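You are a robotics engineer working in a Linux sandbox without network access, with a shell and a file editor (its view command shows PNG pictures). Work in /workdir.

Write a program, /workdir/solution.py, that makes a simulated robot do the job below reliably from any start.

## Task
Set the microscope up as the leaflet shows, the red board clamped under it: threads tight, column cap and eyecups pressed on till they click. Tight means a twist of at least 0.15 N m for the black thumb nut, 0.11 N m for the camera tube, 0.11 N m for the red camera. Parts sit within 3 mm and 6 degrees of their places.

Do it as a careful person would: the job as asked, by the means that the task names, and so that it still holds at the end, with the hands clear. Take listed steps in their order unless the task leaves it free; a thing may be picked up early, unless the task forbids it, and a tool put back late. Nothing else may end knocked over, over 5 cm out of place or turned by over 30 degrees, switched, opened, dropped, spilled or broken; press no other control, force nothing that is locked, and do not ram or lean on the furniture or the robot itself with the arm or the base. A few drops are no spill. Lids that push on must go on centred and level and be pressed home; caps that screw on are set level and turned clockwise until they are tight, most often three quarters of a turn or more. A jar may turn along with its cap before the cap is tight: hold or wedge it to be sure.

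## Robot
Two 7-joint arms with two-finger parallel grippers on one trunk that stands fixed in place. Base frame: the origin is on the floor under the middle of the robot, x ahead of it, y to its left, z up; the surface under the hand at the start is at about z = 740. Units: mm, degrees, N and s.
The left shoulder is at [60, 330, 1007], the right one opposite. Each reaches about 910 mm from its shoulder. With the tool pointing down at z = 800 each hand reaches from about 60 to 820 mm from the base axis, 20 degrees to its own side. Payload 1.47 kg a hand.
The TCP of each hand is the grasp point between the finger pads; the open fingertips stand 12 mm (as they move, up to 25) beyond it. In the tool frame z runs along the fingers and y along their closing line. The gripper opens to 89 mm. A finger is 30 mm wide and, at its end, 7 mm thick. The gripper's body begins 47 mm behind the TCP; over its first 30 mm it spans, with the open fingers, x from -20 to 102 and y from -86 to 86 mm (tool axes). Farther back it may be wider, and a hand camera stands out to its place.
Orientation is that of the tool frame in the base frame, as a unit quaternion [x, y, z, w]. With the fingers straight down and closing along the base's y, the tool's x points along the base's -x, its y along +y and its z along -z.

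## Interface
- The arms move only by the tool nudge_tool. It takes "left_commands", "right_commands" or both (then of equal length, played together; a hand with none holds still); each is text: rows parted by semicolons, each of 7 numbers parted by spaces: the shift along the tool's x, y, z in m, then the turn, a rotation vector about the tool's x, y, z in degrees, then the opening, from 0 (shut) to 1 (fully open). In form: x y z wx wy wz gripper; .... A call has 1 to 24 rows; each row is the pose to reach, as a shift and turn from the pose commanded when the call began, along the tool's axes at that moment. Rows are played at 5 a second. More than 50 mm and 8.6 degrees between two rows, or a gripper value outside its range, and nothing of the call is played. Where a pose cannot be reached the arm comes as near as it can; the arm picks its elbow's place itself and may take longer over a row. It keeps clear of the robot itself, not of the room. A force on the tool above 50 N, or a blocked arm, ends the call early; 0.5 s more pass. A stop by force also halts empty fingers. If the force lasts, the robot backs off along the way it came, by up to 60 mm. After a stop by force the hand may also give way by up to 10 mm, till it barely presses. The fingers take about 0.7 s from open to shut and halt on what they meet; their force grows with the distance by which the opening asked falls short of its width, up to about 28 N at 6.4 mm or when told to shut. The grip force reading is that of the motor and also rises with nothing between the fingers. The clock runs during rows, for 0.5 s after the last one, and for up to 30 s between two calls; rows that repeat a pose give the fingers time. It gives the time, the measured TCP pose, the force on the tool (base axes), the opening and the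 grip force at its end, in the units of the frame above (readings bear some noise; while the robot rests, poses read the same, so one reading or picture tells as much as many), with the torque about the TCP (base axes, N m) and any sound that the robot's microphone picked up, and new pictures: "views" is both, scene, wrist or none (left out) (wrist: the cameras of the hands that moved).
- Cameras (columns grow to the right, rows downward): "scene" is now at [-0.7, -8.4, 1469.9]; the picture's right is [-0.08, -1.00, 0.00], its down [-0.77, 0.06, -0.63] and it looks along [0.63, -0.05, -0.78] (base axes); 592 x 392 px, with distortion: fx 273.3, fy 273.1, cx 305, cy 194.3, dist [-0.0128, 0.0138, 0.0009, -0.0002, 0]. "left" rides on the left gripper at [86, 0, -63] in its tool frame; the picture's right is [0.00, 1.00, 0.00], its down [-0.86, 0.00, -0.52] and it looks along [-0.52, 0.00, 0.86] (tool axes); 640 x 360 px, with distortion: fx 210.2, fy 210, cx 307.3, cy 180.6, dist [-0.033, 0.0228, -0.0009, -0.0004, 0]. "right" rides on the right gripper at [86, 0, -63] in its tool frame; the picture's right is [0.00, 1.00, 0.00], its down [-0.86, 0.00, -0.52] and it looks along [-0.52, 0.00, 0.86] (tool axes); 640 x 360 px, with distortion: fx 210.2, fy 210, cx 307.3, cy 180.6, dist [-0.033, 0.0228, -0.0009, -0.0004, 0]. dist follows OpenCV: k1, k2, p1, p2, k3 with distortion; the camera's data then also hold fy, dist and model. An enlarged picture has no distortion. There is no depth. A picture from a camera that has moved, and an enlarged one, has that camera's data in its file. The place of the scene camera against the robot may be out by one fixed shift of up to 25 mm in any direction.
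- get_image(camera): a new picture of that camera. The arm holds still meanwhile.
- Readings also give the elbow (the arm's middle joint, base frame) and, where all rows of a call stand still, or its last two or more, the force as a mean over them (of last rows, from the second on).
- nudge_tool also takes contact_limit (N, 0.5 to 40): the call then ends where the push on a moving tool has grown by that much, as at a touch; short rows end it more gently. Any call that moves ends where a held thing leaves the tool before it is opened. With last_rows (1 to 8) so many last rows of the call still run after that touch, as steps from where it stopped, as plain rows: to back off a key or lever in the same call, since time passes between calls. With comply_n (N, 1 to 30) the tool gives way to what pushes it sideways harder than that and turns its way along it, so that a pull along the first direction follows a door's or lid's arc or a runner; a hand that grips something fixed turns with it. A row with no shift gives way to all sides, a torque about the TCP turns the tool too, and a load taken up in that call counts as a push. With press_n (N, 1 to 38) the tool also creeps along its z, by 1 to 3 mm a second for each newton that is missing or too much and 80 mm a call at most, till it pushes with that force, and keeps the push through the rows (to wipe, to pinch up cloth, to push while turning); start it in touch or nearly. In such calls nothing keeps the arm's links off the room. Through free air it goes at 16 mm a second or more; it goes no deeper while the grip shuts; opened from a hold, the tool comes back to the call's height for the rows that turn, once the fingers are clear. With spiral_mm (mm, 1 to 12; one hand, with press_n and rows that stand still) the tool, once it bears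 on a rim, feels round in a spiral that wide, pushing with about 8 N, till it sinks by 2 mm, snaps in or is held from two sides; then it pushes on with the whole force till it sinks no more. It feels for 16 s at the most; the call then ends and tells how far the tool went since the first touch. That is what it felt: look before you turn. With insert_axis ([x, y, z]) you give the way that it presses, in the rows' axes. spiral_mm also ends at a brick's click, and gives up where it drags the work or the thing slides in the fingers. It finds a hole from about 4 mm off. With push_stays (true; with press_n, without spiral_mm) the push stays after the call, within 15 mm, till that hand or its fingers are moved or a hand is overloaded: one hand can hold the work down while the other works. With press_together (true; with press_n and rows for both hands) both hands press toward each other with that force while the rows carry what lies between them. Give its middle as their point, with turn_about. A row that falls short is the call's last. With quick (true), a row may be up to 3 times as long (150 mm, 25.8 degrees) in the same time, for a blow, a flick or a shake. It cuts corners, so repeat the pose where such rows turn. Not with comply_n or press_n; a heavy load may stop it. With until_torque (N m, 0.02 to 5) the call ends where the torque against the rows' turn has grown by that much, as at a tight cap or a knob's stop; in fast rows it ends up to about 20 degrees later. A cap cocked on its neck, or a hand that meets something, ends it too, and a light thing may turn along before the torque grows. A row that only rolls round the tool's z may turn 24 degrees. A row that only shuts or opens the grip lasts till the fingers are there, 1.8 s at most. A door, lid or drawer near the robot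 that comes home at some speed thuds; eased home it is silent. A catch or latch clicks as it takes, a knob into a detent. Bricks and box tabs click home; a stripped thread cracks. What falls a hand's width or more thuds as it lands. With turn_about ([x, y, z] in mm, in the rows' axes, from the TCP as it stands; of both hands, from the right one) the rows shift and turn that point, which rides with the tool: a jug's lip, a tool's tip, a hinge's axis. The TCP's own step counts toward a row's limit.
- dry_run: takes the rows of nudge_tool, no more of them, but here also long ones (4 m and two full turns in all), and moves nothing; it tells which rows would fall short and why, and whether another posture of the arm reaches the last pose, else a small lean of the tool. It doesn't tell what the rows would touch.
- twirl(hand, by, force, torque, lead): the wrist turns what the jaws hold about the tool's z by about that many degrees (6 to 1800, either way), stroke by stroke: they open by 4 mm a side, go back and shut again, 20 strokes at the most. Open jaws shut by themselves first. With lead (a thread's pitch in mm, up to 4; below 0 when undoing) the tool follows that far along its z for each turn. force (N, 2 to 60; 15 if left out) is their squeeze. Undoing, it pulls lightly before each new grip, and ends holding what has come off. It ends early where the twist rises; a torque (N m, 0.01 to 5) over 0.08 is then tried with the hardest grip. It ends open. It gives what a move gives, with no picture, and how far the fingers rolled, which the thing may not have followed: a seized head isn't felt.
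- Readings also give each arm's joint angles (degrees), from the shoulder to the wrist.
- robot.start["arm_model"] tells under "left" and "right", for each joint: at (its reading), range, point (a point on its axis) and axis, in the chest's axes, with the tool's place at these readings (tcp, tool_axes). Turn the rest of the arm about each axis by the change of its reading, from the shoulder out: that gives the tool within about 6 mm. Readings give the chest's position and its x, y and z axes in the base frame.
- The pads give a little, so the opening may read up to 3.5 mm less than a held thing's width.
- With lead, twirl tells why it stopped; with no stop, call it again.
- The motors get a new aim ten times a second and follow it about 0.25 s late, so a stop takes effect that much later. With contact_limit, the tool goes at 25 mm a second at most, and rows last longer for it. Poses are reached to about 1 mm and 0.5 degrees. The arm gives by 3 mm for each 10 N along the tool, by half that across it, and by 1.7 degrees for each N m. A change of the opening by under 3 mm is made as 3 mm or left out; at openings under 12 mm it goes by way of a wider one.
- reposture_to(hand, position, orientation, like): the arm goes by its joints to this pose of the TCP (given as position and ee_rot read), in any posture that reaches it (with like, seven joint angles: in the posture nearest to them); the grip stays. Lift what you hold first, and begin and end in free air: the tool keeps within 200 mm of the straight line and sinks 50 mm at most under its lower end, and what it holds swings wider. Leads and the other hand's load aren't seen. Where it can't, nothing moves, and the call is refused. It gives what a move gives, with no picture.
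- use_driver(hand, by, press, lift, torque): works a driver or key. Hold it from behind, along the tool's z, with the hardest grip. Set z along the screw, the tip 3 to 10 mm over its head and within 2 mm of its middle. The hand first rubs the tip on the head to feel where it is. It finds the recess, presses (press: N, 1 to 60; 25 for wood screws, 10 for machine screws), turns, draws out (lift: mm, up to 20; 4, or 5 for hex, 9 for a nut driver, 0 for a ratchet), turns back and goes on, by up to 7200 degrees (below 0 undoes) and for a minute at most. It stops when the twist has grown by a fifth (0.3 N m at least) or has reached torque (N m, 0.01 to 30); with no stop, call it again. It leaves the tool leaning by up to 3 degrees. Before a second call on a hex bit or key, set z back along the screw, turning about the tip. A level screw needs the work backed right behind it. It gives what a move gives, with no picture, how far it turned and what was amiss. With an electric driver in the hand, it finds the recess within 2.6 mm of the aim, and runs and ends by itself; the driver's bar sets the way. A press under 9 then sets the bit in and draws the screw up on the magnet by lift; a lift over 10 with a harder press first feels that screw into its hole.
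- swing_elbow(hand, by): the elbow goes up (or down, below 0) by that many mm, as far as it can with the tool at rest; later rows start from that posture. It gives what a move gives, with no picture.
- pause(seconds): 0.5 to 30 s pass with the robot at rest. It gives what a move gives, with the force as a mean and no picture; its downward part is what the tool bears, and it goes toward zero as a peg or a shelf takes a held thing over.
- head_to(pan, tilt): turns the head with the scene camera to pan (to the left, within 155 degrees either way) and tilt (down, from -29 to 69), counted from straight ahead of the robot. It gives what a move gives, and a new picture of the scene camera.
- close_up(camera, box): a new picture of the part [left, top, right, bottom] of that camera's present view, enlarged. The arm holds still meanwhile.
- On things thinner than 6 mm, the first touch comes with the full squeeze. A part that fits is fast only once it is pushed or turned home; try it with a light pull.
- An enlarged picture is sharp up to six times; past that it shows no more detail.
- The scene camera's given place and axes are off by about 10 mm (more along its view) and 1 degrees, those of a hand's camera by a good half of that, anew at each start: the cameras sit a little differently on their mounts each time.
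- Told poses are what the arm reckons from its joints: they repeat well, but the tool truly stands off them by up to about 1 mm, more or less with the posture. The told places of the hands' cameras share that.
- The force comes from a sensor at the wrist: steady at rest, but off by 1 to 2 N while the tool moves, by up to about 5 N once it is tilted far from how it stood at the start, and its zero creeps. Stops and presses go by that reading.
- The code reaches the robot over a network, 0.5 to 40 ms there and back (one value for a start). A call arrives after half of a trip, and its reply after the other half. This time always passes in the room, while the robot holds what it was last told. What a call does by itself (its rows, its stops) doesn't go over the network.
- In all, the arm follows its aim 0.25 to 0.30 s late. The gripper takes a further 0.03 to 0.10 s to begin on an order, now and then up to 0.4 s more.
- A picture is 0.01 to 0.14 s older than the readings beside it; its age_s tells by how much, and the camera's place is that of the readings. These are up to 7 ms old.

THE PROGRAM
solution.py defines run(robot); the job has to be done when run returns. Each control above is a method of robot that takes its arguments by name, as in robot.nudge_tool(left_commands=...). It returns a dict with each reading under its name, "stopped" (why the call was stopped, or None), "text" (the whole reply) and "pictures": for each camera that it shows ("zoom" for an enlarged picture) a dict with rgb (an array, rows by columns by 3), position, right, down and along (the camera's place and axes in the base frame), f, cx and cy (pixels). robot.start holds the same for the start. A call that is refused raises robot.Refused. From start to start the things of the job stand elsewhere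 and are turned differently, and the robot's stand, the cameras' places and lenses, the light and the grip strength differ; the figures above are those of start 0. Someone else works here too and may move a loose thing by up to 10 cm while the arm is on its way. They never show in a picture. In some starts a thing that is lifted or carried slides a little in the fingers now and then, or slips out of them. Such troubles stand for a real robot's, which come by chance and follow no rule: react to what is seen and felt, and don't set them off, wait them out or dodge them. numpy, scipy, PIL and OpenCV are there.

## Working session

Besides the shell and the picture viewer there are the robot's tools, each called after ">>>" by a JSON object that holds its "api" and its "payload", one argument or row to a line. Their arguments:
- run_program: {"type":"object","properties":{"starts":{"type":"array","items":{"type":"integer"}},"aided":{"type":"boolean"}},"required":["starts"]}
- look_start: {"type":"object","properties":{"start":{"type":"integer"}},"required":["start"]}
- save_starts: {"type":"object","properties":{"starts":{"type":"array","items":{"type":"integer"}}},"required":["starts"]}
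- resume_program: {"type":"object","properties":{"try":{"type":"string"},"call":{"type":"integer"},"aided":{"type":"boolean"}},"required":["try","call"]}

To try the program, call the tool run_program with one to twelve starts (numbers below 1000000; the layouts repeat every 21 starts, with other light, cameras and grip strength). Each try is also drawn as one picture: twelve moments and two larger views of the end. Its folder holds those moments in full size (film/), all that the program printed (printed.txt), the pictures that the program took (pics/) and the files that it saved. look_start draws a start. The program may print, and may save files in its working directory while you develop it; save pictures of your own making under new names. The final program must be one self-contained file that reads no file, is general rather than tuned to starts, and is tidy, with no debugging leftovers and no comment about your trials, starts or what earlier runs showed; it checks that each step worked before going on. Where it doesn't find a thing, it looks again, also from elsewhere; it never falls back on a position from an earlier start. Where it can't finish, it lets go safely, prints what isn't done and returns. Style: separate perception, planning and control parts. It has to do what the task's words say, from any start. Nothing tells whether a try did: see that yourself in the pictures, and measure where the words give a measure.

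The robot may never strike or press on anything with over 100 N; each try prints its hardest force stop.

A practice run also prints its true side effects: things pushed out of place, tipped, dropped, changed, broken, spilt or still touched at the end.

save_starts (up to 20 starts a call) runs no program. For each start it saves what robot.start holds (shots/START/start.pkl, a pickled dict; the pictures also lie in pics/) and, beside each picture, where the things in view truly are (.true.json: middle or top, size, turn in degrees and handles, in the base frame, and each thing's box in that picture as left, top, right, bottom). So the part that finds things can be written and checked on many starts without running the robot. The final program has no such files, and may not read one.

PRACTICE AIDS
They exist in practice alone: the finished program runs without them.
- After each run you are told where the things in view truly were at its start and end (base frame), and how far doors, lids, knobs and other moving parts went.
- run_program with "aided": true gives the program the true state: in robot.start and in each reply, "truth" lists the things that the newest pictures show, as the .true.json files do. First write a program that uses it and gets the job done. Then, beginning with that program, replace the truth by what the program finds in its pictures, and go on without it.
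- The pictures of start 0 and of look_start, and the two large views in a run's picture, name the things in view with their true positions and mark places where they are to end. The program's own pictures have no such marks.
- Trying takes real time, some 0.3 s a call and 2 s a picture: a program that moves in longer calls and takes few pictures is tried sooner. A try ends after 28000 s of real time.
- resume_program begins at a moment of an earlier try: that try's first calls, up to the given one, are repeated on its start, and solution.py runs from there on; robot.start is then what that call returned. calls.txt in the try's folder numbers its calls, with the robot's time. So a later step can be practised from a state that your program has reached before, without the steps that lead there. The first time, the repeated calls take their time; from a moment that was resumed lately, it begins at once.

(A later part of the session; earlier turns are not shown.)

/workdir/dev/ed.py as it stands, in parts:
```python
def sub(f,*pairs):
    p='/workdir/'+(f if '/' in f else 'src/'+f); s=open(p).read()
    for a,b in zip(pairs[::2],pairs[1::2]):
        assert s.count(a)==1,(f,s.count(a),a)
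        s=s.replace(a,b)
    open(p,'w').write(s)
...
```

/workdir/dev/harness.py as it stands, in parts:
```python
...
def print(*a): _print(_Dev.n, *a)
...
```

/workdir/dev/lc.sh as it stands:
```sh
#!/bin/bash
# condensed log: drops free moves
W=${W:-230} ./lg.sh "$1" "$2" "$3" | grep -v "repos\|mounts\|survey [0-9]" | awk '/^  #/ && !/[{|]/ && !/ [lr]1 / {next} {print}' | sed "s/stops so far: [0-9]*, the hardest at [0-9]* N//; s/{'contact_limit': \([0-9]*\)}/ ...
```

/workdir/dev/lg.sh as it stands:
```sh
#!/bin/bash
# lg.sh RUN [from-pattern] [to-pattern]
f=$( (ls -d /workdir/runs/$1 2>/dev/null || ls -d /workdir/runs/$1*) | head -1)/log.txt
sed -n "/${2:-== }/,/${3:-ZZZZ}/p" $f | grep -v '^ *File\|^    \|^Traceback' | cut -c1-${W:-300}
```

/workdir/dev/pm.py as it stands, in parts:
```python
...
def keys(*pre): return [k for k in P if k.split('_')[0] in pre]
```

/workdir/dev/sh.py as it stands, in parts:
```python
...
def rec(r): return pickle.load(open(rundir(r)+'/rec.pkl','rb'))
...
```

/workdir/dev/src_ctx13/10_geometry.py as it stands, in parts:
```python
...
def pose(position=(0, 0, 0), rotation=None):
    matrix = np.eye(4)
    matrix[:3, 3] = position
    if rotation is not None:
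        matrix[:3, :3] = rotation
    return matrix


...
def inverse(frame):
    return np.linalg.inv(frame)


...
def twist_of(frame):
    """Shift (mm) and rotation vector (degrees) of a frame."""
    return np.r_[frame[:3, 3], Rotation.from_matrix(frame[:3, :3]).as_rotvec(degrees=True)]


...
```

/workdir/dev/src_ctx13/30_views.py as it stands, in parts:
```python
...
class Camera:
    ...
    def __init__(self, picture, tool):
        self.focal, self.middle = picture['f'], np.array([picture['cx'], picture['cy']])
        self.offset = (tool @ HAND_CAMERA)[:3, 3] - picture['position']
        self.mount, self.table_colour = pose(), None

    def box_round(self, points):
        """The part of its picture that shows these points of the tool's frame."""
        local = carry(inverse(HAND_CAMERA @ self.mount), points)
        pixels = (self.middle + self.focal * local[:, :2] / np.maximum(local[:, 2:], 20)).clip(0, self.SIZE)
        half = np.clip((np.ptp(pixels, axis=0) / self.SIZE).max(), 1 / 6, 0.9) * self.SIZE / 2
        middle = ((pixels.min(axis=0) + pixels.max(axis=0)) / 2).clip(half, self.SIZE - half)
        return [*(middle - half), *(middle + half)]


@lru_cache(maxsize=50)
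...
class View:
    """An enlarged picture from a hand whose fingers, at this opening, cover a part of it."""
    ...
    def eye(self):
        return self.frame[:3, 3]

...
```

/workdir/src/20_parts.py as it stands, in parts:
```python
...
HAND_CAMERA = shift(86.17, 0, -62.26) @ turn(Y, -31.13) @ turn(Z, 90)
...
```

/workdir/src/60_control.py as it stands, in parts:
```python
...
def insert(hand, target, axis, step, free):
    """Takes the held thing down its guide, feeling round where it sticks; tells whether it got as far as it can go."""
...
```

```bash
cd /workdir/dev; export OMP_NUM_THREADS=1 OPENBLAS_NUM_THREADS=1; cat > /tmp/t6.py <<'E'
import sys; sys.path.insert(0,'/workdir/dev')
from sh import *
for d in sorted(glob.glob('/workdir/runs/02[6-9]_*')):
    try: R=rec(d.split('/')[-1])
    except Exception: continue
    T={}; out={'left':[],'right':[]}
    for name,kw,q in R['replies']:
        if isinstance(q,str): continue
        for h in ('left','right'):
            if h+'_position' in q: T[h]=pose(q[h+'_position'],Rotation.from_quat(q[h+'_ee_rot']).as_matrix())
        if name=='close_up':
            h=kw['camera']; p=q['pictures']['zoom']
            ax=np.array([p['right'],p['down'],p['along']],float).T; told=pose(p['position'],Rotation.from_matrix(ax).as_matrix())
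            out[h].append((T[h],told))
    txt=d.split('/')[-1]
    for h in out:
        if len(out[h])<20: continue
        A=np.vstack([np.c_[np.eye(3),t[:3,:3]] for t,c in out[h]]); b=np.concatenate([c[:3,3]-(t@HAND_CAMERA)[:3,3] for t,c in out[h]])
        x=np.linalg.lstsq(A,b,rcond=None)[0]; rot=np.array([twist_of(inverse(t@HAND_CAMERA)@c)[3:] for t,c in out[h]])
        txt+=' %s b%s m%s r%.2f rot%s'%(h[0],x[:3].round(1),x[3:].round(1),(A@x-b).std(),rot.mean(0).round(1))
    print(txt)
E
python3 /tmp/t6.py
```

```text
026_start11 l b[-0.5  0.1 -0.6] m[ 0.   0.  -0.8] r0.17 rot[ 0.   0.1 -0. ] r b[-0.4 -0.6 -1. ] m[ 0.   0.  -0.9] r0.17 rot[ 0.   0.  -0.1]
026_start17 l b[ 0.4  0.1 -0.5] m[-0.  -0.  -0.8] r0.18 rot[-0.   0.  -0.1] r b[ 0.   0.7 -0.8] m[ 0.1 -0.  -0.8] r0.18 rot[-0.   0.  -0.1]
026_start18 l b[ 0.5 -0.4 -0.9] m[-0.  -0.1 -0.9] r0.18 rot[-0.1 -0.  -0. ] r b[ 0.8  0.7 -1.4] m[-0.   0.  -0.9] r0.17 rot[-0. -0. -0.]
026_start2 l b[ 0.   0.4 -0.6] m[ 0.   0.  -0.9] r0.17 rot[ 0.  -0.1  0. ] r b[-0.7  0.2 -0.9] m[-0.   0.  -0.9] r0.17 rot[ 0.1 -0.1  0. ]
026_start4 l b[-0.3 -0.7 -0.8] m[-0.  -0.  -0.8] r0.22 rot[-0.  -0.1  0. ] r b[ 0.8 -0.6 -1.4] m[ 0.3  0.  -0.7] r0.21 rot[-0. -0.  0.]
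026_start5 l b[-0.1  0.5 -0.8] m[ 0.   0.  -0.9] r0.19 rot[ 0.  -0.1 -0. ] r b[-0.9  0.2 -1.2] m[-0.  -0.  -0.8] r0.20 rot[-0. -0. -0.]
027_start17 l b[ 0.5  0.2 -0.3] m[ 0.1 -0.1 -0.6] r0.19 rot[-0.   0.  -0.1] r b[ 0.   0.7 -0.9] m[ 0.   0.  -0.9] r0.17 rot[-0.   0.  -0.1]
027_start18 l b[ 0.4 -0.4 -1.2] m[-0.2 -0.  -1.2] r0.18 rot[-0.1 -0.1 -0. ] r b[ 0.8  0.7 -1.3] m[ 0.   0.  -0.7] r0.17 rot[-0. -0. -0.]
027_start4 l b[-0.2 -0.6 -1. ] m[ 0.1 -0.1 -1.1] r0.20 rot[ 0.  -0.1  0. ] r b[ 0.8 -0.5 -1.4] m[ 0.2 -0.  -0.6] r0.22 rot[-0. -0.  0.]
027_start5 l b[-0.1  0.6 -0.6] m[ 0.1  0.1 -0.7] r0.23 rot[ 0. -0. -0.] r b[-1.   0.2 -1.2] m[-0.  -0.  -0.8] r0.19 rot[-0.  -0.1 -0. ]
028_start23 l b[ 0.1  0.4 -0.4] m[-0.   0.  -0.7] r0.27 rot[-0.  0.  0.] r b[-0.5  0.5 -0.9] m[ 0.  -0.  -0.9] r0.22 rot[ 0. -0.  0.]
028_start24 l b[ 0.   0.7 -1.2] m[-0.2 -0.3 -1.4] r0.15 rot[ 0. -0. -0.] r b[-0.7  0.5 -1.3] m[-0.1  0.  -1.1] r0.16 rot[-0. -0. -0.]
028_start27 l b[ 0.5 -0.3 -0.3] m[ 0.   0.  -0.5] r0.17 rot[-0.  -0.1  0.1] r b[ 0.6  0.6 -1.5] m[-0.   0.  -1.2] r0.20 rot[-0.  -0.   0.1]
028_start28 l b[-0.1 -0.4 -0.8] m[ 0.1 -0.  -1.1] r0.19 rot[-0.  0.  0.] r b[ 0.6 -0.5 -0.8] m[ 0.   0.  -0.6] r0.22 rot[-0.  0.  0.]
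028_start29 l b[ 0.4  0.1 -0.6] m[ 0.1  0.  -0.9] r0.25 rot[-0. -0.  0.] r b[-0.1  0.8 -1. ] m[-0.1  0.1 -0.9] r0.33 rot[ 0. -0.  0.]
028_start30 l b[-0.4  0.1 -0.6] m[ 0.5 -0.  -0.6] r0.21 rot[0. 0. 0.] r b[-0.4 -0.4 -0.3] m[-0.   0.  -0.3] r0.22 rot[ 0. -0. -0.]
028_start32 l b[ 0.3  0.5 -0.8] m[ 0.  0. -1.] r0.19 rot[-0. -0.  0.] r b[-0.6  0.6 -1.2] m[-0.  -0.  -0.9] r0.18 rot[-0. -0.  0.]
028_start34 l b[ 0.6 -0.1 -0.9] m[-0.   0.  -0.9] r0.24 rot[-0.  0. -0.] r b[ 0.3  1.1 -1.3] m[ 1.9 -0.   0.4] r0.25 rot[-0.  0. -0.]
028_start36 l b[-0.4  0.2 -1.1] m[ 0.1 -0.1 -1.2] r0.16 rot[ 0.  -0.   0.1] r b[-0.5 -0.8 -1.2] m[ 0.   0.  -0.8] r0.19 rot[ 0.  -0.1  0.1]
028_start38 l b[ 0.3 -0.3 -0.2] m[-0.  -0.1 -0.5] r0.29 rot[ 0.  0. -0.] r b[ 0.4  0.4 -0.9] m[ 0.  -0.  -0.8] r0.24 rot[-0.   0.  -0.1]
028_start39 l b[ 0.6  0.1 -0.8] m[-0.  -0.  -0.9] r0.19 rot[-0. -0.  0.] r b[ 0.2  0.9 -1.2] m[ 0.  -0.  -0.8] r0.20 rot[-0.  0.  0.]
028_start40 l b[-0.5 -0.2 -0.7] m[-0.   0.  -0.9] r0.19 rot[-0. -0. -0.] r b[ 0.  -0.8 -1. ] m[ 0.  -0.  -0.8] r0.18 rot[-0.  0. -0.]
029_start42 l b[ 0.5  0.2 -0.8] m[ 0.1  0.  -0.9] r0.22 rot[-0.  0. -0.] r b[-0.2  0.8 -1. ] m[-0.  -0.  -0.7] r0.20 rot[-0.  0. -0.]
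029_start43 l b[ 0.2 -0.6 -0.8] m[-0.  -0.  -0.8] r0.22 rot[-0. -0.  0.] r b[ 1.  -0.  -1.5] m[ 0.  -0.  -0.9] r0.19 rot[-0. -0.  0.]
029_start45 l b[ 0.6  0.1 -0.9] m[-0.  -0.  -1.1] r0.24 rot[-0. -0. -0.] r b[ 0.1  0.9 -1.3] m[ 0.  -0.  -0.9] r0.26 rot[-0.  0. -0.]
029_start46 l b[-0.5  0.  -0.6] m[ 0.   0.  -0.9] r0.20 rot[-0.  0.  0.] r b[-0.3 -0.7 -1. ] m[ 0.  -0.  -0.9] r0.19 rot[-0.  0. -0.]
029_start47 l b[ 0.4 -0.4 -0.9] m[ 0.  -0.  -0.9] r0.19 rot[ 0. -0.  0.] r b[ 0.8  0.4 -1.2] m[-0.   0.  -0.8] r0.19 rot[ 0. -0.  0.]
029_start48 l b[ 0.4 -0.  -0.6] m[ 0.   0.1 -0.9] r0.21 rot[-0. -0.  0.] r b[ 0.   0.7 -0.9] m[ 0.  -0.  -0.9] r0.23 rot[-0. -0.  0.]
029_start49 l b[-0.6 -0.2 -0.8] m[ 0.1 -0.  -0.9] r0.19 rot[-0.  0. -0.] r b[ 0.  -1.  -1.3] m[ 0.  -0.  -0.9] r0.20 rot[ 0.  0. -0.]
029_start51 l b[ 0.1 -0.6 -0.7] m[ 0.   0.  -0.8] r0.20 rot[-0. -0.  0.] r b[ 0.9  0.1 -1.4] m[ 0.  -0.  -0.9] r0.23 rot[-0. -0.  0.]
029_start52 l b[-0.4  0.2 -1. ] m[ 0.   0.  -1.1] r0.24 rot[ 0.  -0.   0.1] r b[-0.6 -0.5 -1. ] m[ 0.  -0.  -0.8] r0.21 rot[-0.  -0.1  0.1]
029_start55 l b[ 0.4 -0.3 -0.5] m[ 0.  -0.  -0.8] r0.19 rot[-0. -0.  0.] r b[ 0.6  0.4 -1. ] m[ 0.  -0.  -0.9] r0.20 rot[ 0.  0. -0.]
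029_start57 l b[-0.5  0.2 -0.7] m[ 0.  -0.  -0.9] r0.18 rot[-0.  0. -0.] r b[-0.4 -0.6 -1.2] m[2.6 0.  0.6] r0.22 rot[-0.  0. -0.]
029_start58 l b[-0.5 -0.2 -0.4] m[-0.   0.  -0.7] r0.18 rot[-0.  0. -0.] r b[ 0.2 -0.7 -0.7] m[ 0.  -0.  -0.7] r0.20 rot[ 0.  0. -0.]
```

```bash
cd /workdir/dev; export OMP_NUM_THREADS=1 OPENBLAS_NUM_THREADS=1; cat > /tmp/t6.py <<'E'
import sys; sys.path.insert(0,'/workdir/dev')
from sh import *
res=[]; ro=[]; info=[]
for d in sorted(glob.glob('/workdir/runs/02[89]_*')):
    try: R=rec(d.split('/')[-1])
    except Exception: continue
    T={}; out={'left':[],'right':[]}; lastcall={}
    for i,(name,kw,q) in enumerate(R['replies']):
        if isinstance(q,str): continue
        h=kw.get('hand') or ('left' if 'left_commands' in kw else 'right' if 'right_commands' in kw else None)
        if h and h+'_position' in q: T[h]=pose(q[h+'_position'],Rotation.from_quat(q[h+'_ee_rot']).as_matrix()); lastcall[h]=(name,q['stopped'] is not None)
        if name=='close_up':
            h=kw['camera']; p=q['pictures']['zoom']
            ax=np.array([p['right'],p['down'],p['along']],float).T; told=pose(p['position'],Rotation.from_matrix(ax).as_matrix())
            out[h].append((T[h],told,(d[-11:],i+1,lastcall[h])))
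    for h in out:
        if len(out[h])<20: continue
        A=np.vstack([np.c_[np.eye(3),t[:3,:3]] for t,c,_ in out[h]]); b=np.concatenate([c[:3,3]-(t@HAND_CAMERA)[:3,3] for t,c,_ in out[h]])
        x=np.linalg.lstsq(A,b,rcond=None)[0]; rot=np.array([twist_of(inverse(t@HAND_CAMERA)@c)[3:] for t,c,_ in out[h]])
        res+=list((A@x-b).reshape(-1,3)); ro+=list(rot); info+=[o[2] for o in out[h]]
res=np.array(res); ro=np.array(ro); n=np.linalg.norm(res,axis=1)
print(res.std(0),ro.std(0),ro.mean(0),np.percentile(n,[50,90,99,100]),np.percentile(np.linalg.norm(ro,axis=1),[50,90,99,100]))
for i in np.argsort(-n)[:8]: print(info[i],res[i],ro[i])
q=[q for name,kw,q in R['replies'] if name=='close_up'][5]; print(q.keys()); print(q['pictures']['zoom']); print(q['text'][:600])
E
python3 /tmp/t6.py; grep -n "View(\|\.offset\|\.told\|view\.tool\|\.tool\b" ../src/[1-4]*.py ../src/60*.py | cut -c1-170; grep -n "def view" -A12 ../src/60_control.py
```

```text
[0.2  0.22 0.22] [0.06 0.07 0.06] [-0.01 -0.    0.01] [0.29 0.53 0.97 2.85] [0.1  0.16 0.23 0.36]
('028_start29', 88, ('nudge_tool', False)) [0.41 1.8  2.17] [-0.23  0.11  0.11]
('029_start52', 556, ('nudge_tool', False)) [0.47 0.35 1.6 ] [-0.02  0.14  0.15]
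('028_start38', 885, ('nudge_tool', False)) [ 0.15  1.39 -0.8 ] [-0.1   0.03  0.11]
('029_start42', 86, ('nudge_tool', False)) [ 0.6  -1.4   0.07] [0.03 0.2  0.02]
('028_start23', 513, ('nudge_tool', False)) [0.61 1.29 0.53] [-0.13 -0.16 -0.29]
('029_start51', 96, ('nudge_tool', False)) [-0.02 -0.17  1.49] [-0.04 -0.23 -0.09]
('028_start29', 24, ('nudge_tool', False)) [-0.37 -1.43  0.19] [-0.   -0.04 -0.01]
('028_start29', 109, ('nudge_tool', False)) [ 0.79 -0.89 -0.83] [ 0.31  0.08 -0.  ]
dict_keys(['stopped', 'text', '1.73 times; it has an f, cx and cy of its own', 'pictures'])
{'position': array([ 587.9,   90.5, 1095.9]), 'right': array([0., 1., 0.]), 'down': array([ 0.74, -0.  ,  0.67]), 'along': array([ 0.67, -0.  , -0.74]), 'f': 363.2, 'cx': 320.1, 'cy': 315.3, 'age_s': 0.098}
1.73 times; it has an f, cx and cy of its own
../src/30_views.py:14:        self.offset = (tool @ HAND_CAMERA)[:3, 3] - picture['position']
../src/30_views.py:38:        self.told = pose(picture['position'] + camera.offset, Rotation.from_matrix(axes).as_matrix())
../src/30_views.py:39:        self.tool = self.told @ inverse(HAND_CAMERA)
../src/30_views.py:40:        self.size, self.cover = np.array(self.rgb.shape[1::-1]), [Body(fingers_at(width), self.tool)]
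../src/30_views.py:49:        return self.told @ self.mount
../src/30_views.py:132:        self.offsets, strength = (np.take_along_axis(a, best, 1) for a in (offsets, strength))
../src/30_views.py:138:        offsets = self.offsets - went[:, None]
../src/30_views.py:145:        misses = (self.offsets - went[..., None]).astype(np.float32) / np.float32(max(tolerance / self.scale, 0.7))
../src/40_search.py:379:    mount, told, fingers = views[0].mount, views[0].told, views[0].cover[0]
../src/45_scene.py:126:        tool, others, expected, best = view.tool, self.others(thing), thing.frame, 0.0
../src/60_control.py:154:        return View(picture, self.camera, self.width)
../src/60_control.py:212:        self.thing, self.tool, self.width = hand.load, inverse(hand.held), hand.width
../src/60_control.py:218:        done = self.hand.play([self.start @ turn(Z, -each) @ self.tool for each in angles], loaded=True, **options)
../src/60_control.py:219:        self.angle = angle if done else -twist_of(inverse(self.start) @ self.hand.aim @ inverse(self.tool))[5]
152:    def view(self, box):
153-        picture = self.robot.close_up(camera=self.name, box=[int(round(side)) for side in box])['pictures']['zoom']
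154-        return View(picture, self.camera, self.width)
155-
156:    def view_of(self, points):
157-        return self.view(self.camera.box_round(carry(inverse(self.frame), points)))
158-
159-
160-# =====================================================================================
161-# Control: moves that go by feel
162-# =====================================================================================
163-
164-def lower(hand, target, axis, guided, beyond=3.5):
165-    """Lowers the tool along the axis till it bears, slowly where it may touch; gives its height over the target."""
166-    heights = sorted({*np.arange(guided + 3, guided - 4, -1.2), *np.linspace(guided - 4, 3, 8 * (guided > 12)),
167-                      *np.arange(min(3, guided - 4), -beyond, -1.0)}, reverse=True)
168-    if hand.glide(moved(target, axis * (guided + 5)), stride=5, contact_limit=8):
```

```bash
cd /workdir/dev; cp -r ../src src_ctx14; cat > /tmp/e1.py <<'E'
from ed import *
sub('30_views.py',"""        self.offset = (tool @ HAND_CAMERA)[:3, 3] - picture['position']
        self.mount, self.table_colour = pose(), None
""","""        self.mount, self.table_colour = pose(), None
        self.normal, self.pull = 0.02 * np.eye(6), np.zeros(6)
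        self.align(picture, tool)

    def align(self, picture, tool):
        \"\"\"Sets the offset from all pictures so far: a part of it is fixed in the base's axes, a part in the tool's.\"\"\"
        leverage = np.c_[np.eye(3), tool[:3, :3]]
        self.normal += leverage.T @ leverage
        self.pull += leverage.T @ ((tool @ HAND_CAMERA)[:3, 3] - picture['position'])
        self.offset = leverage @ np.linalg.solve(self.normal, self.pull)
""")
sub('60_control.py',"""        return View(picture, self.camera, self.width)""","""        self.camera.align(picture, self.frame)
        return View(picture, self.camera, self.width)""")
E
PYTHONPATH=. python3 /tmp/e1.py; cat ../runs/029_start46/printed.txt | cut -c1-150; ./lc.sh 029_start46 "== camera" | cut -c1-260 | head -120
```

```text
425 right nut: turned with 0.19 N m
471 left nut: turned with 0.25 N m
574 arm: it has slid too far in the fingers
813 tube: it slipped out of the fingers
950 tube: turned with 0.18 N m
964 camera: it slipped out of the fingers
1009 camera: it slipped out of the fingers
1043 camera: it is not where it was
1075 camera: it is not found, or no hand can take it
1105 camera: it is not found, or no hand can take it
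1136 camera: it is not where it was
1169 camera: it is not found, or no hand can take it
1199 camera: it is not found, or no hand can take it
1199 Stopped: it is not found, or no hand can take it.
1199 Not done: camera; left lamp; right lamp
1199 calls 1199 placed 16 real 3241s
== camera  call 955  real 2796s
 plan 0.5s camera right w46 g7/0.3 (681,-383,740 l8 r101 o60)>(616,-139,1045 l8 r152 o69)
 refit camera True (681.0 -385.0 761.5) tilt 0.0 d (-0.7 -1.7 0.0) a0.2 q(0.63 0.57) s245
 refit camera True (679.9 -385.0 761.5) tilt 0.0 d (-1.1 0.0 -0.0) a0.0 q(0.59 0.64) s246
  #961 t1840 r12 p(679.2 -385.9 776.8) F(-0.7 0.6 1.4) T(-0.15 -0.08 0.01) w60.5 g0 c6 
  #962 t1841 r1 p(679.7 -386.3 777.0) F(-0.7 0.4 1.3) T(-0.16 -0.10 -0.01) w46.0 g28  
  #963 t1843 r8 p(679.4 -386.7 816.0) F(-1.0 1.0 0.4) T(-0.22 -0.13 -0.02) w46.0 g27 c18 
 !! TROUBLE it slipped out of the fingers
  #965 t1846 r1 p(647.8 -360.1 917.6) F(-1.0 0.8 1.6) T(-0.19 -0.12 -0.01) w8.0 g0  
  #966 t1848 r6 p(644.9 -366.6 967.3) F(-0.8 0.8 1.4) T(-0.18 -0.09 -0.02) w8.0 g0 c15 
 stand True base (603.5 -138.9 740.0 0.0 -0.0 -0.1) q(0.37 0.36 0.36) s256
 plan 3.3s camera right w46 g89/3.0 (674,-341,763 l0 r103 o60)>(473,-165,751 l40 r64 o60)
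 refit camera True (677.1 -320.4 763.0) tilt 90.0 d (-1.7 -0.0 -0.0) a1.1 q(0.49 0.49 0.46 0.54 0.55 0.46 0.55 0.54 0.43) s267
 refit camera True (677.3 -321.4 763.0) tilt 90.0 d (0.2 -0.9 -0.0) a1.1 q(0.45 0.47 0.48 0.44 0.36 0.47 0.44 0.44 0.44) s268
  #1004 t1943 r12 p(678.4 -315.3 771.9) F(-0.6 0.7 1.6) T(-0.14 -0.06 0.01) w60.1 g0 c6 
  #1005 t1945 r1 p(678.5 -315.3 772.0) F(-0.4 0.8 1.6) T(-0.14 -0.06 0.01) w46.0 g28  
  #1006 t1947 r8 p(678.3 -315.1 811.8) F(-0.8 0.3 0.5) T(-0.09 -0.10 0.01) w46.0 g28 c18 
  #1009 t1954 r10 p(467.1 -208.0 956.7) F(-1.0 0.8 1.5) T(-0.22 -0.17 -0.03) w0.0 g22  heard: thud, thud | row3 the held thing left the tool; the commanded pose is now the measured one
 !! TROUBLE it slipped out of the fingers
  #1010 t1955 r1 p(466.8 -207.7 956.4) F(-0.8 0.6 1.6) T(-0.22 -0.16 -0.02) w8.0 g0  
  #1011 t1958 r6 p(480.9 -231.7 998.6) F(-1.1 0.6 1.6) T(-0.22 -0.19 -0.03) w8.0 g0 c15 
  #1032 t1983 r1 p(547.3 -279.8 1050.8) F(-1.0 0.9 1.8) T(-0.17 -0.13 0.01) w88.4 g0  
 stand True base (603.3 -138.7 739.9 -0.0 -0.0 -0.0) q(0.36 0.36 0.36) s280
 plan 2.3s camera right w46 g90/3.3 (397,-615,768 l9 r166 o60)>(456,-134,751 l40 r103 o60)
 refit camera False (377.9 -606.8 767.2) tilt 93.9 d (0.0 0.0 0.0) a0.0 q(0.07 0.02 0.06 0.07 0.05 0.00 0.05 0.07 0.11) s293
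 !! TROUBLE it is not where it was
  #1044 t2016 r1 p(364.3 -576.0 912.3) F(-0.7 0.8 2.2) T(-0.10 -0.10 0.05) w88.4 g0  
  #1045 t2019 r6 p(364.0 -567.4 961.5) F(-0.8 0.8 1.8) T(-0.11 -0.10 0.04) w88.4 g0 c15 
 stand True base (603.8 -138.5 740.0 0.0 -0.0 -0.0) q(0.38) s305
 !! TROUBLE it is not found, or no hand can take it
 stand True base (603.4 -138.5 740.0 -0.0 -0.0 -0.0) q(0.42) s327
 !! TROUBLE it is not found, or no hand can take it
  #1124 t2166 r1 p(545.6 -280.1 1049.5) F(-0.7 1.4 2.1) T(-0.27 -0.09 0.04) w88.4 g0  
 stand True base (603.7 -139.3 739.9 0.0 -0.0 -0.1) q(0.40) s349
 plan 0.6s camera right w46 g49/2.3 (354,-591,763 l39 r173 o60)>(618,-138,1045 l50 r121 o69)
 refit camera False (372.8 -603.5 763.0) tilt 90.0 d (0.0 0.0 0.0) a0.0 q(0.14 0.17 0.27 0.22 0.23 0.19 0.18 0.18 0.29) s362
 !! TROUBLE it is not where it was
  #1137 t2199 r1 p(453.6 -654.6 881.6) F(-1.0 1.1 2.0) T(-0.27 -0.27 0.07) w88.4 g0  
  #1138 t2201 r6 p(474.0 -667.9 910.1) F(-0.9 1.2 1.7) T(-0.27 -0.27 0.09) w88.4 g0 c15 right hand out of reach, approached as far as the arm can: row 5 (row 5: the arm is stretched; short by 4.0 mm and 0.0
 stand True base (603.5 -139.5 740.2 0.0 0.0 -0.1) q(0.36 0.36 0.36) s374
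 !! TROUBLE it is not found, or no hand can take it
 stand True base (603.3 -139.1 740.1 0.0 -0.0 -0.1) q(0.40) s396
 !! TROUBLE it is not found, or no hand can take it
```

```bash
cd /workdir/runs; for d in 028_* 029_*; do awk -v d=$d '/^== /{step=$2" "$3} /^  #/{last=$0} /TROUBLE/{ if ($0 !~ /not found/) {split(last,a," "); p=last; sub(/.* p\(/,"",p); sub(/\).*/,"",p); print d, step, a[1], a[2], p, substr($0,13,40)}}' $d/log.txt; tail -2 $d/printed.txt | grep -i "not done" | cut -c1-60; done
```

```text
028_start23 tube call #706 t1323 456.2 -32.3 836.8 it is not where it was
028_start24 board call #66 t120 601.3 -89.4 829.7 it has slid too far in the fingers
028_start24 board call #115 t214 603.0 -88.8 829.7 it has slid too far in the fingers
028_start24 board call #162 t280 602.1 -88.4 829.1 it has slid too far in the fingers
028_start24 board call #209 t345 602.0 -87.4 829.4 it has slid too far in the fingers
028_start24 board call #258 t445 601.9 -87.6 829.9 it has slid too far in the fingers
028_start24 board call #305 t510 601.5 -87.5 829.5 it has slid too far in the fingers
316 Not done: board; left clamp; right clamp; left nut; righ
028_start27 board call #95 t198 602.0 -40.4 829.5 it has slid too far in the fingers
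028_start27 board call #142 t276 602.2 -39.4 829.3 it has slid too far in the fingers
028_start27 board call #189 t350 601.6 -40.5 829.1 it has slid too far in the fingers
028_start27 board call #238 t456 602.9 -39.5 828.6 it has slid too far in the fingers
028_start27 board call #285 t530 600.9 -37.7 828.3 it has slid too far in the fingers
028_start27 board call #332 t602 600.7 -39.1 829.2 it has slid too far in the fingers
343 Not done: board; left clamp; right clamp; left nut; righ
028_start28 board call #115 t249 601.7 -39.7 830.0 it has slid too far in the fingers
028_start28 board call #162 t321 600.8 -39.7 829.4 it has slid too far in the fingers
028_start28 board call #209 t391 601.5 -40.0 828.8 it has slid too far in the fingers
028_start28 board call #258 t488 602.0 -40.1 828.7 it has slid too far in the fingers
028_start28 board call #305 t558 602.2 -40.8 829.9 it has slid too far in the fingers
028_start28 board call #352 t627 600.6 -40.8 829.2 it has slid too far in the fingers
363 Not done: board; left clamp; right clamp; left nut; righ
028_start29 arm call #503 t945 559.0 95.7 996.7 it slipped out of the fingers
028_start29 left eyepiece #673 t1306 472.9 147.2 985.8 it slipped out of the fingers
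028_start29 left eyepiece #714 t1374 533.8 314.5 817.1 it slipped out of the fingers
028_start30  #2 t7 299.2 479.7 1059.7 there is no free way
028_start30  #3 t20 338.7 -617.1 1053.2 there is no free way
028_start30  #4 t34 339.2 -616.8 1093.0 there is no free way
028_start30  #5 t48 338.6 -616.7 1133.2 there is no free way
028_start30 left nut #391 t730 602.2 104.0 879.2 it is not where it was
028_start30 left nut #501 t968 721.1 497.1 916.1 it is not where it was
028_start30 left nut #542 t1094 649.4 455.5 920.0 it is not where it was
577 Not done: left nut; sleeve; arm; cap; zoom; head; left e
028_start32 tube call #719 t1374 503.9 441.1 838.6 it is not where it was
028_start32 tube call #757 t1457 505.3 437.0 834.5 it is not where it was
028_start34 tube call #706 t1333 456.6 45.4 835.6 it is not where it was
028_start34 camera call #825 t1589 617.7 60.7 1087.2 it is no longer on its thread
028_start34 camera call #894 t1717 377.4 -377.6 909.5 it is not where it was
986 Not done: camera; left lamp; right lamp
028_start36 board call #65 t118 601.8 -39.0 831.4 it has slid too far in the fingers
028_start36 board call #114 t218 602.9 -40.4 829.0 it has slid too far in the fingers
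028_start36 board call #161 t288 601.4 -40.7 831.1 it has slid too far in the fingers
028_start36 board call #208 t360 601.2 -40.9 830.4 it has slid too far in the fingers
028_start36 board call #257 t458 601.6 -42.3 830.7 it has slid too far in the fingers
028_start36 board call #304 t524 600.1 -41.1 830.2 it has slid too far in the fingers
315 Not done: board; left clamp; right clamp; left nut; righ
028_start40 left eyepiece #599 t1133 529.7 186.2 1042.9 it slipped out of the fingers
028_start40 camera call #863 t1655 627.2 -434.8 877.5 it slipped out of the fingers
028_start40 camera call #904 t1712 617.9 -482.3 816.2 it slipped out of the fingers
028_start40 left lamp #1018 t1944 604.6 59.4 850.7 it has slid too far in the fingers
028_start40 left lamp #1069 t2065 462.0 51.1 889.8 the arm did not get there
028_start40 left lamp #1114 t2146 461.4 56.0 890.3 the arm did not get there
028_start40 left lamp #1159 t2230 463.3 45.0 888.1 the arm did not get there
029_start42 right eyecup #677 t1326 509.5 -122.1 1098.6 it is not in the fingers
029_start43 holder call #45 t92 597.9 -303.0 832.3 it slipped out of the fingers
029_start43 left eyepiece #613 t1159 482.6 352.7 909.6 it slipped out of the fingers
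029_start43 tube call #763 t1407 660.1 -231.7 947.2 it slipped out of the fingers
029_start46 arm call #572 t1107 681.2 -136.8 1033.0 it has slid too far in the fingers
029_start46 tube call #813 t1554 490.1 -227.0 812.2 it slipped out of the fingers
029_start46 camera call #964 t1845 647.8 -359.8 917.2 it slipped out of the fingers
029_start46 camera call #1009 t1954 467.1 -208.0 956.7 it slipped out of the fingers
029_start46 camera call #1042 t2016 364.3 -576.3 912.1 it is not where it was
029_start46 camera call #1135 t2198 453.6 -654.6 881.5 it is not where it was
1199 Not done: camera; left lamp; right lamp
029_start47 left nut #123 t230 837.6 -26.5 771.0 the fingers did not get hold of it
029_start47 right nut #306 t596 605.6 14.8 824.2 it is no longer on its thread
029_start47 sleeve call #560 t1016 801.3 216.4 990.4 it slipped out of the fingers
029_start47 sleeve call #601 t1082 654.8 299.8 942.3 it slipped out of the fingers
029_start47 sleeve call #670 t1240 378.8 -622.9 951.8 it is not where it was
029_start47 sleeve call #763 t1448 466.6 -530.4 952.4 it is not where it was
796 Not done: sleeve; arm; cap; zoom; head; left eyepiece; r
029_start48 arm call #450 t852 663.8 -473.2 813.0 it slipped out of the fingers
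029_start48 tube call #713 t1338 625.6 -139.9 1028.7 it slipped out of the fingers
029_start48 camera call #859 t1622 723.7 -398.0 915.8 it slipped out of the fingers
029_start51 zoom call #643 t1227 761.6 228.9 919.6 it slipped out of the fingers
029_start51 zoom call #679 t1316 493.0 228.9 874.7 it is not where it was
029_start52 arm call #457 t858 790.8 340.6 796.7 the fingers did not get hold of it
029_start55 left nut #124 t224 808.7 -43.2 770.9 the fingers did not get hold of it
029_start55 right eyecup #729 t1444 511.8 29.5 1100.1 it is not in the fingers
029_start55 right eyecup #771 t1513 511.4 29.2 1098.4 it is not in the fingers
029_start57 holder call #66 t142 601.4 -28.5 815.3 it does not go in
029_start57 board call #146 t306 622.0 -119.7 862.4 it does not sit in its place
029_start57 board call #202 t399 622.3 -120.4 862.7 it does not sit in its place
029_start57 board call #272 t598 496.3 -126.4 902.2 it is not where it was
029_start57 board call #374 t852 497.3 -136.0 942.7 it is not where it was
411 Not done: board; left clamp; right clamp; left nut; righ
```

```bash
cd /workdir/dev; cat ../runs/029_start47/printed.txt | cut -c1-150; ./lc.sh 029_start47 "== sleeve" | cut -c1-300 | head -90
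```

```text
123 left nut: the fingers did not get hold of it
311 right nut: it is no longer on its thread
504 right nut: turned with 0.20 N m
545 left nut: turned with 0.19 N m
560 sleeve: it slipped out of the fingers
601 sleeve: it slipped out of the fingers
639 sleeve: it is not found, or no hand can take it
671 sleeve: it is not where it was
704 sleeve: it is not found, or no hand can take it
734 sleeve: it is not found, or no hand can take it
764 sleeve: it is not where it was
796 sleeve: it is not found, or no hand can take it
796 Stopped: it is not found, or no hand can take it.
796 Not done: sleeve; arm; cap; zoom; head; left eyepiece; right eyepiece; left eyecup; right eyecup; tube; camera; left lamp; right lamp
796 calls 796 placed 6 real 1972s
== sleeve  call 549  real 1449s
 plan 8.3s sleeve left w38 g49/3.6 (893,303,740 l50 r124 o52)>(699,60,770 l50 r95 o45)
 refit sleeve True (892.5 304.3 795.0) tilt 0.0 d (-0.7 0.3 0.0) a0.6 q(0.82 0.73) s122
 refit sleeve True (892.6 304.6 795.0) tilt 0.0 d (0.1 0.3 0.0) a0.1 q(0.78 0.71) s123
  #556 t1006 l1 p(860.2 338.8 866.6) F(0.1 -0.3 0.4) T(0.06 0.04 0.01) w52.0 g0  
  #557 t1010 l13 p(880.4 315.3 842.8) F(0.0 -0.1 0.3) T(0.01 0.02 0.01) w52.0 g0 c6 
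  #558 t1012 l1 p(880.5 315.7 843.1) F(0.2 -0.2 2.5) T(-0.02 0.05 0.01) w38.1 g27  
  #559 t1014 l9 p(879.3 318.4 883.1) F(-0.1 -0.3 -0.6) T(0.04 0.03 0.02) w38.1 g28 c18 
  #560 t1016 l6 p(801.3 216.4 990.4) F(0.0 -0.2 0.3) T(0.05 0.01 0.00) w15.2 g2  heard: thud | row6 the held thing left the tool; the commanded pose is now the measured one
 !! TROUBLE it slipped out of the fingers
  #561 t1017 l1 p(801.3 216.4 990.5) F(0.2 -0.3 0.2) T(0.04 0.02 -0.01) w24.0 g0  
  #562 t1019 l6 p(785.2 249.2 1024.9) F(0.1 -0.5 0.4) T(0.08 0.02 0.02) w24.0 g0 c15 
 stand True base (602.4 59.9 740.0 -0.0 -0.0 -0.1) q(0.51) s135
 plan 1.0s sleeve None
 plan 0.5s sleeve left w38 g42/2.0 (803,236,759 l48 r96 o52)>(699,59,769 l42 r30 o45)
 plan 3.8s zoom left w46 g7/0.3 (715,328,740 l8 r15 o60)>(464,75,740 l7 r154 o60)
 refit zoom True (710.0 327.1 793.8) tilt 0.0 d (0.5 -0.2 0.0) a0.1 q(0.61 0.53) s148
 refit zoom True (710.9 327.8 793.8) tilt 0.0 d (0.9 0.7 0.0) a0.1 q(0.59 0.43) s149
  #598 t1076 l12 p(715.3 328.7 851.9) F(0.0 0.0 0.4) T(0.00 0.01 -0.01) w60.0 g0 c6 
  #599 t1078 l1 p(715.7 329.2 853.2) F(-1.5 0.4 3.5) T(-0.03 0.07 -0.01) w46.1 g28  
  #600 t1080 l8 p(715.9 328.9 891.1) F(-0.1 0.0 -4.0) T(0.00 -0.01 -0.02) w46.1 g28 c18 
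 !! TROUBLE it slipped out of the fingers
  #602 t1083 l1 p(654.8 299.9 942.4) F(-0.1 0.1 0.2) T(-0.01 -0.01 -0.01) w9.9 g0  
  #603 t1085 l5 p(647.7 298.0 991.6) F(0.0 0.1 0.0) T(0.00 0.00 -0.01) w9.9 g0 c15 
 stand True base (602.2 59.5 739.9 0.0 -0.0 -0.1) q(0.52) s159
 plan 1.4s sleeve None
 plan 1.2s sleeve None
 plan 1.1s sleeve None
 plan 1.0s sleeve None
 refit sleeve True (812.3 281.8 759.0) tilt 90.0 d (-1.3 0.7 0.0) a0.1 q(0.69 0.52) s170
 plan 0.7s sleeve None
 plan 0.8s sleeve None
 plan 0.7s sleeve None
 plan 0.7s sleeve None
 plan 0.7s sleeve None
 plan 0.8s sleeve None
 plan 0.7s sleeve None
 plan 0.7s sleeve None
 !! TROUBLE it is not found, or no hand can take it
 stand True base (602.6 59.5 739.8 -0.0 -0.0 -0.1) q(0.55) s182
 plan 0.8s sleeve None
 plan 0.6s sleeve right w38 g42/1.7 (379,-525,746 l41 r221 o52)>(699,59,769 l42 r39 o45)
 refit sleeve False (379.6 -525.1 801.0) tilt 0.0 d (0.0 0.0 0.0) a0.0 q(0.23 0.13 0.07 0.16 0.04 0.09 0.09 0.08 0.08) s195
 !! TROUBLE it is not where it was
  #672 t1242 r1 p(378.8 -622.6 951.9) F(-1.1 -1.1 2.2) T(-0.11 -0.13 -0.11) w88.8 g0  
  #673 t1244 r6 p(378.9 -656.8 988.9) F(-1.4 -1.5 2.2) T(-0.08 -0.14 -0.13) w88.8 g0 c15 
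 stand True base (602.5 59.6 739.9 -0.0 -0.0 -0.1) q(0.52) s207
 plan 0.9s sleeve None
 plan 0.9s sleeve None
 plan 0.8s sleeve None
 plan 1.1s sleeve None
 plan 1.2s sleeve None
 plan 1.4s sleeve None
 plan 0.7s sleeve None
 plan 0.9s sleeve None
 plan 0.9s sleeve None
 plan 0.7s sleeve None
 plan 0.7s sleeve None
 plan 0.7s sleeve None
 !! TROUBLE it is not found, or no hand can take it
 stand True base (602.6 59.6 739.8 0.0 -0.0 -0.0) q(0.51) s229
 plan 0.8s sleeve None
 plan 1.5s sleeve None
 plan 1.6s sleeve None
 plan 2.2s sleeve None
 plan 2.1s sleeve None
 plan 1.7s sleeve None
 plan 2.0s sleeve None
 plan 1.8s sleeve None
 plan 2.4s sleeve None
 plan 1.6s sleeve None
 plan 1.4s sleeve None
 plan 1.0s sleeve None
 !! TROUBLE it is not found, or no hand can take it
 stand True base (602.5 59.5 739.8 -0.0 -0.0 -0.1) q(0.53) s251
 plan 0.7s sleeve None
 plan 0.6s sleeve right w38 g42/1.7 (379,-526,741 l39 r156 o52)>(699,59,769 l42 r39 o45)
 refit sleeve False (376.8 -527.5 796.3) tilt 3.2 d (0.0 0.0 0.0) a0.0 q(0.26 0.04 0.05 0.05 0.06 0.04 0.04 0.02 0.06) s264
 !! TROUBLE it is not where it was
  #765 t1449 r1 p(466.3 -530.4 952.6) F(-1.6 -3.3 2.2) T(0.38 -0.40 -0.29) w88.8 g0  
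  #766 t1452 r6 p(497.9 -531.6 991.4) F(-1.6 -3.3 2.3) T(0.37 -0.40 -0.29) w88.8 g0 c15 
 stand True base (602.8 59.5 739.8 0.0 -0.0 -0.1) q(0.52) s276
 plan 0.8s sleeve None
 plan 0.8s sleeve None
 plan 0.7s sleeve None
 plan 0.8s sleeve None
 plan 1.0s sleeve None
 plan 0.7s sleeve None
 plan 0.8s sleeve None
 plan 0.8s sleeve None
```

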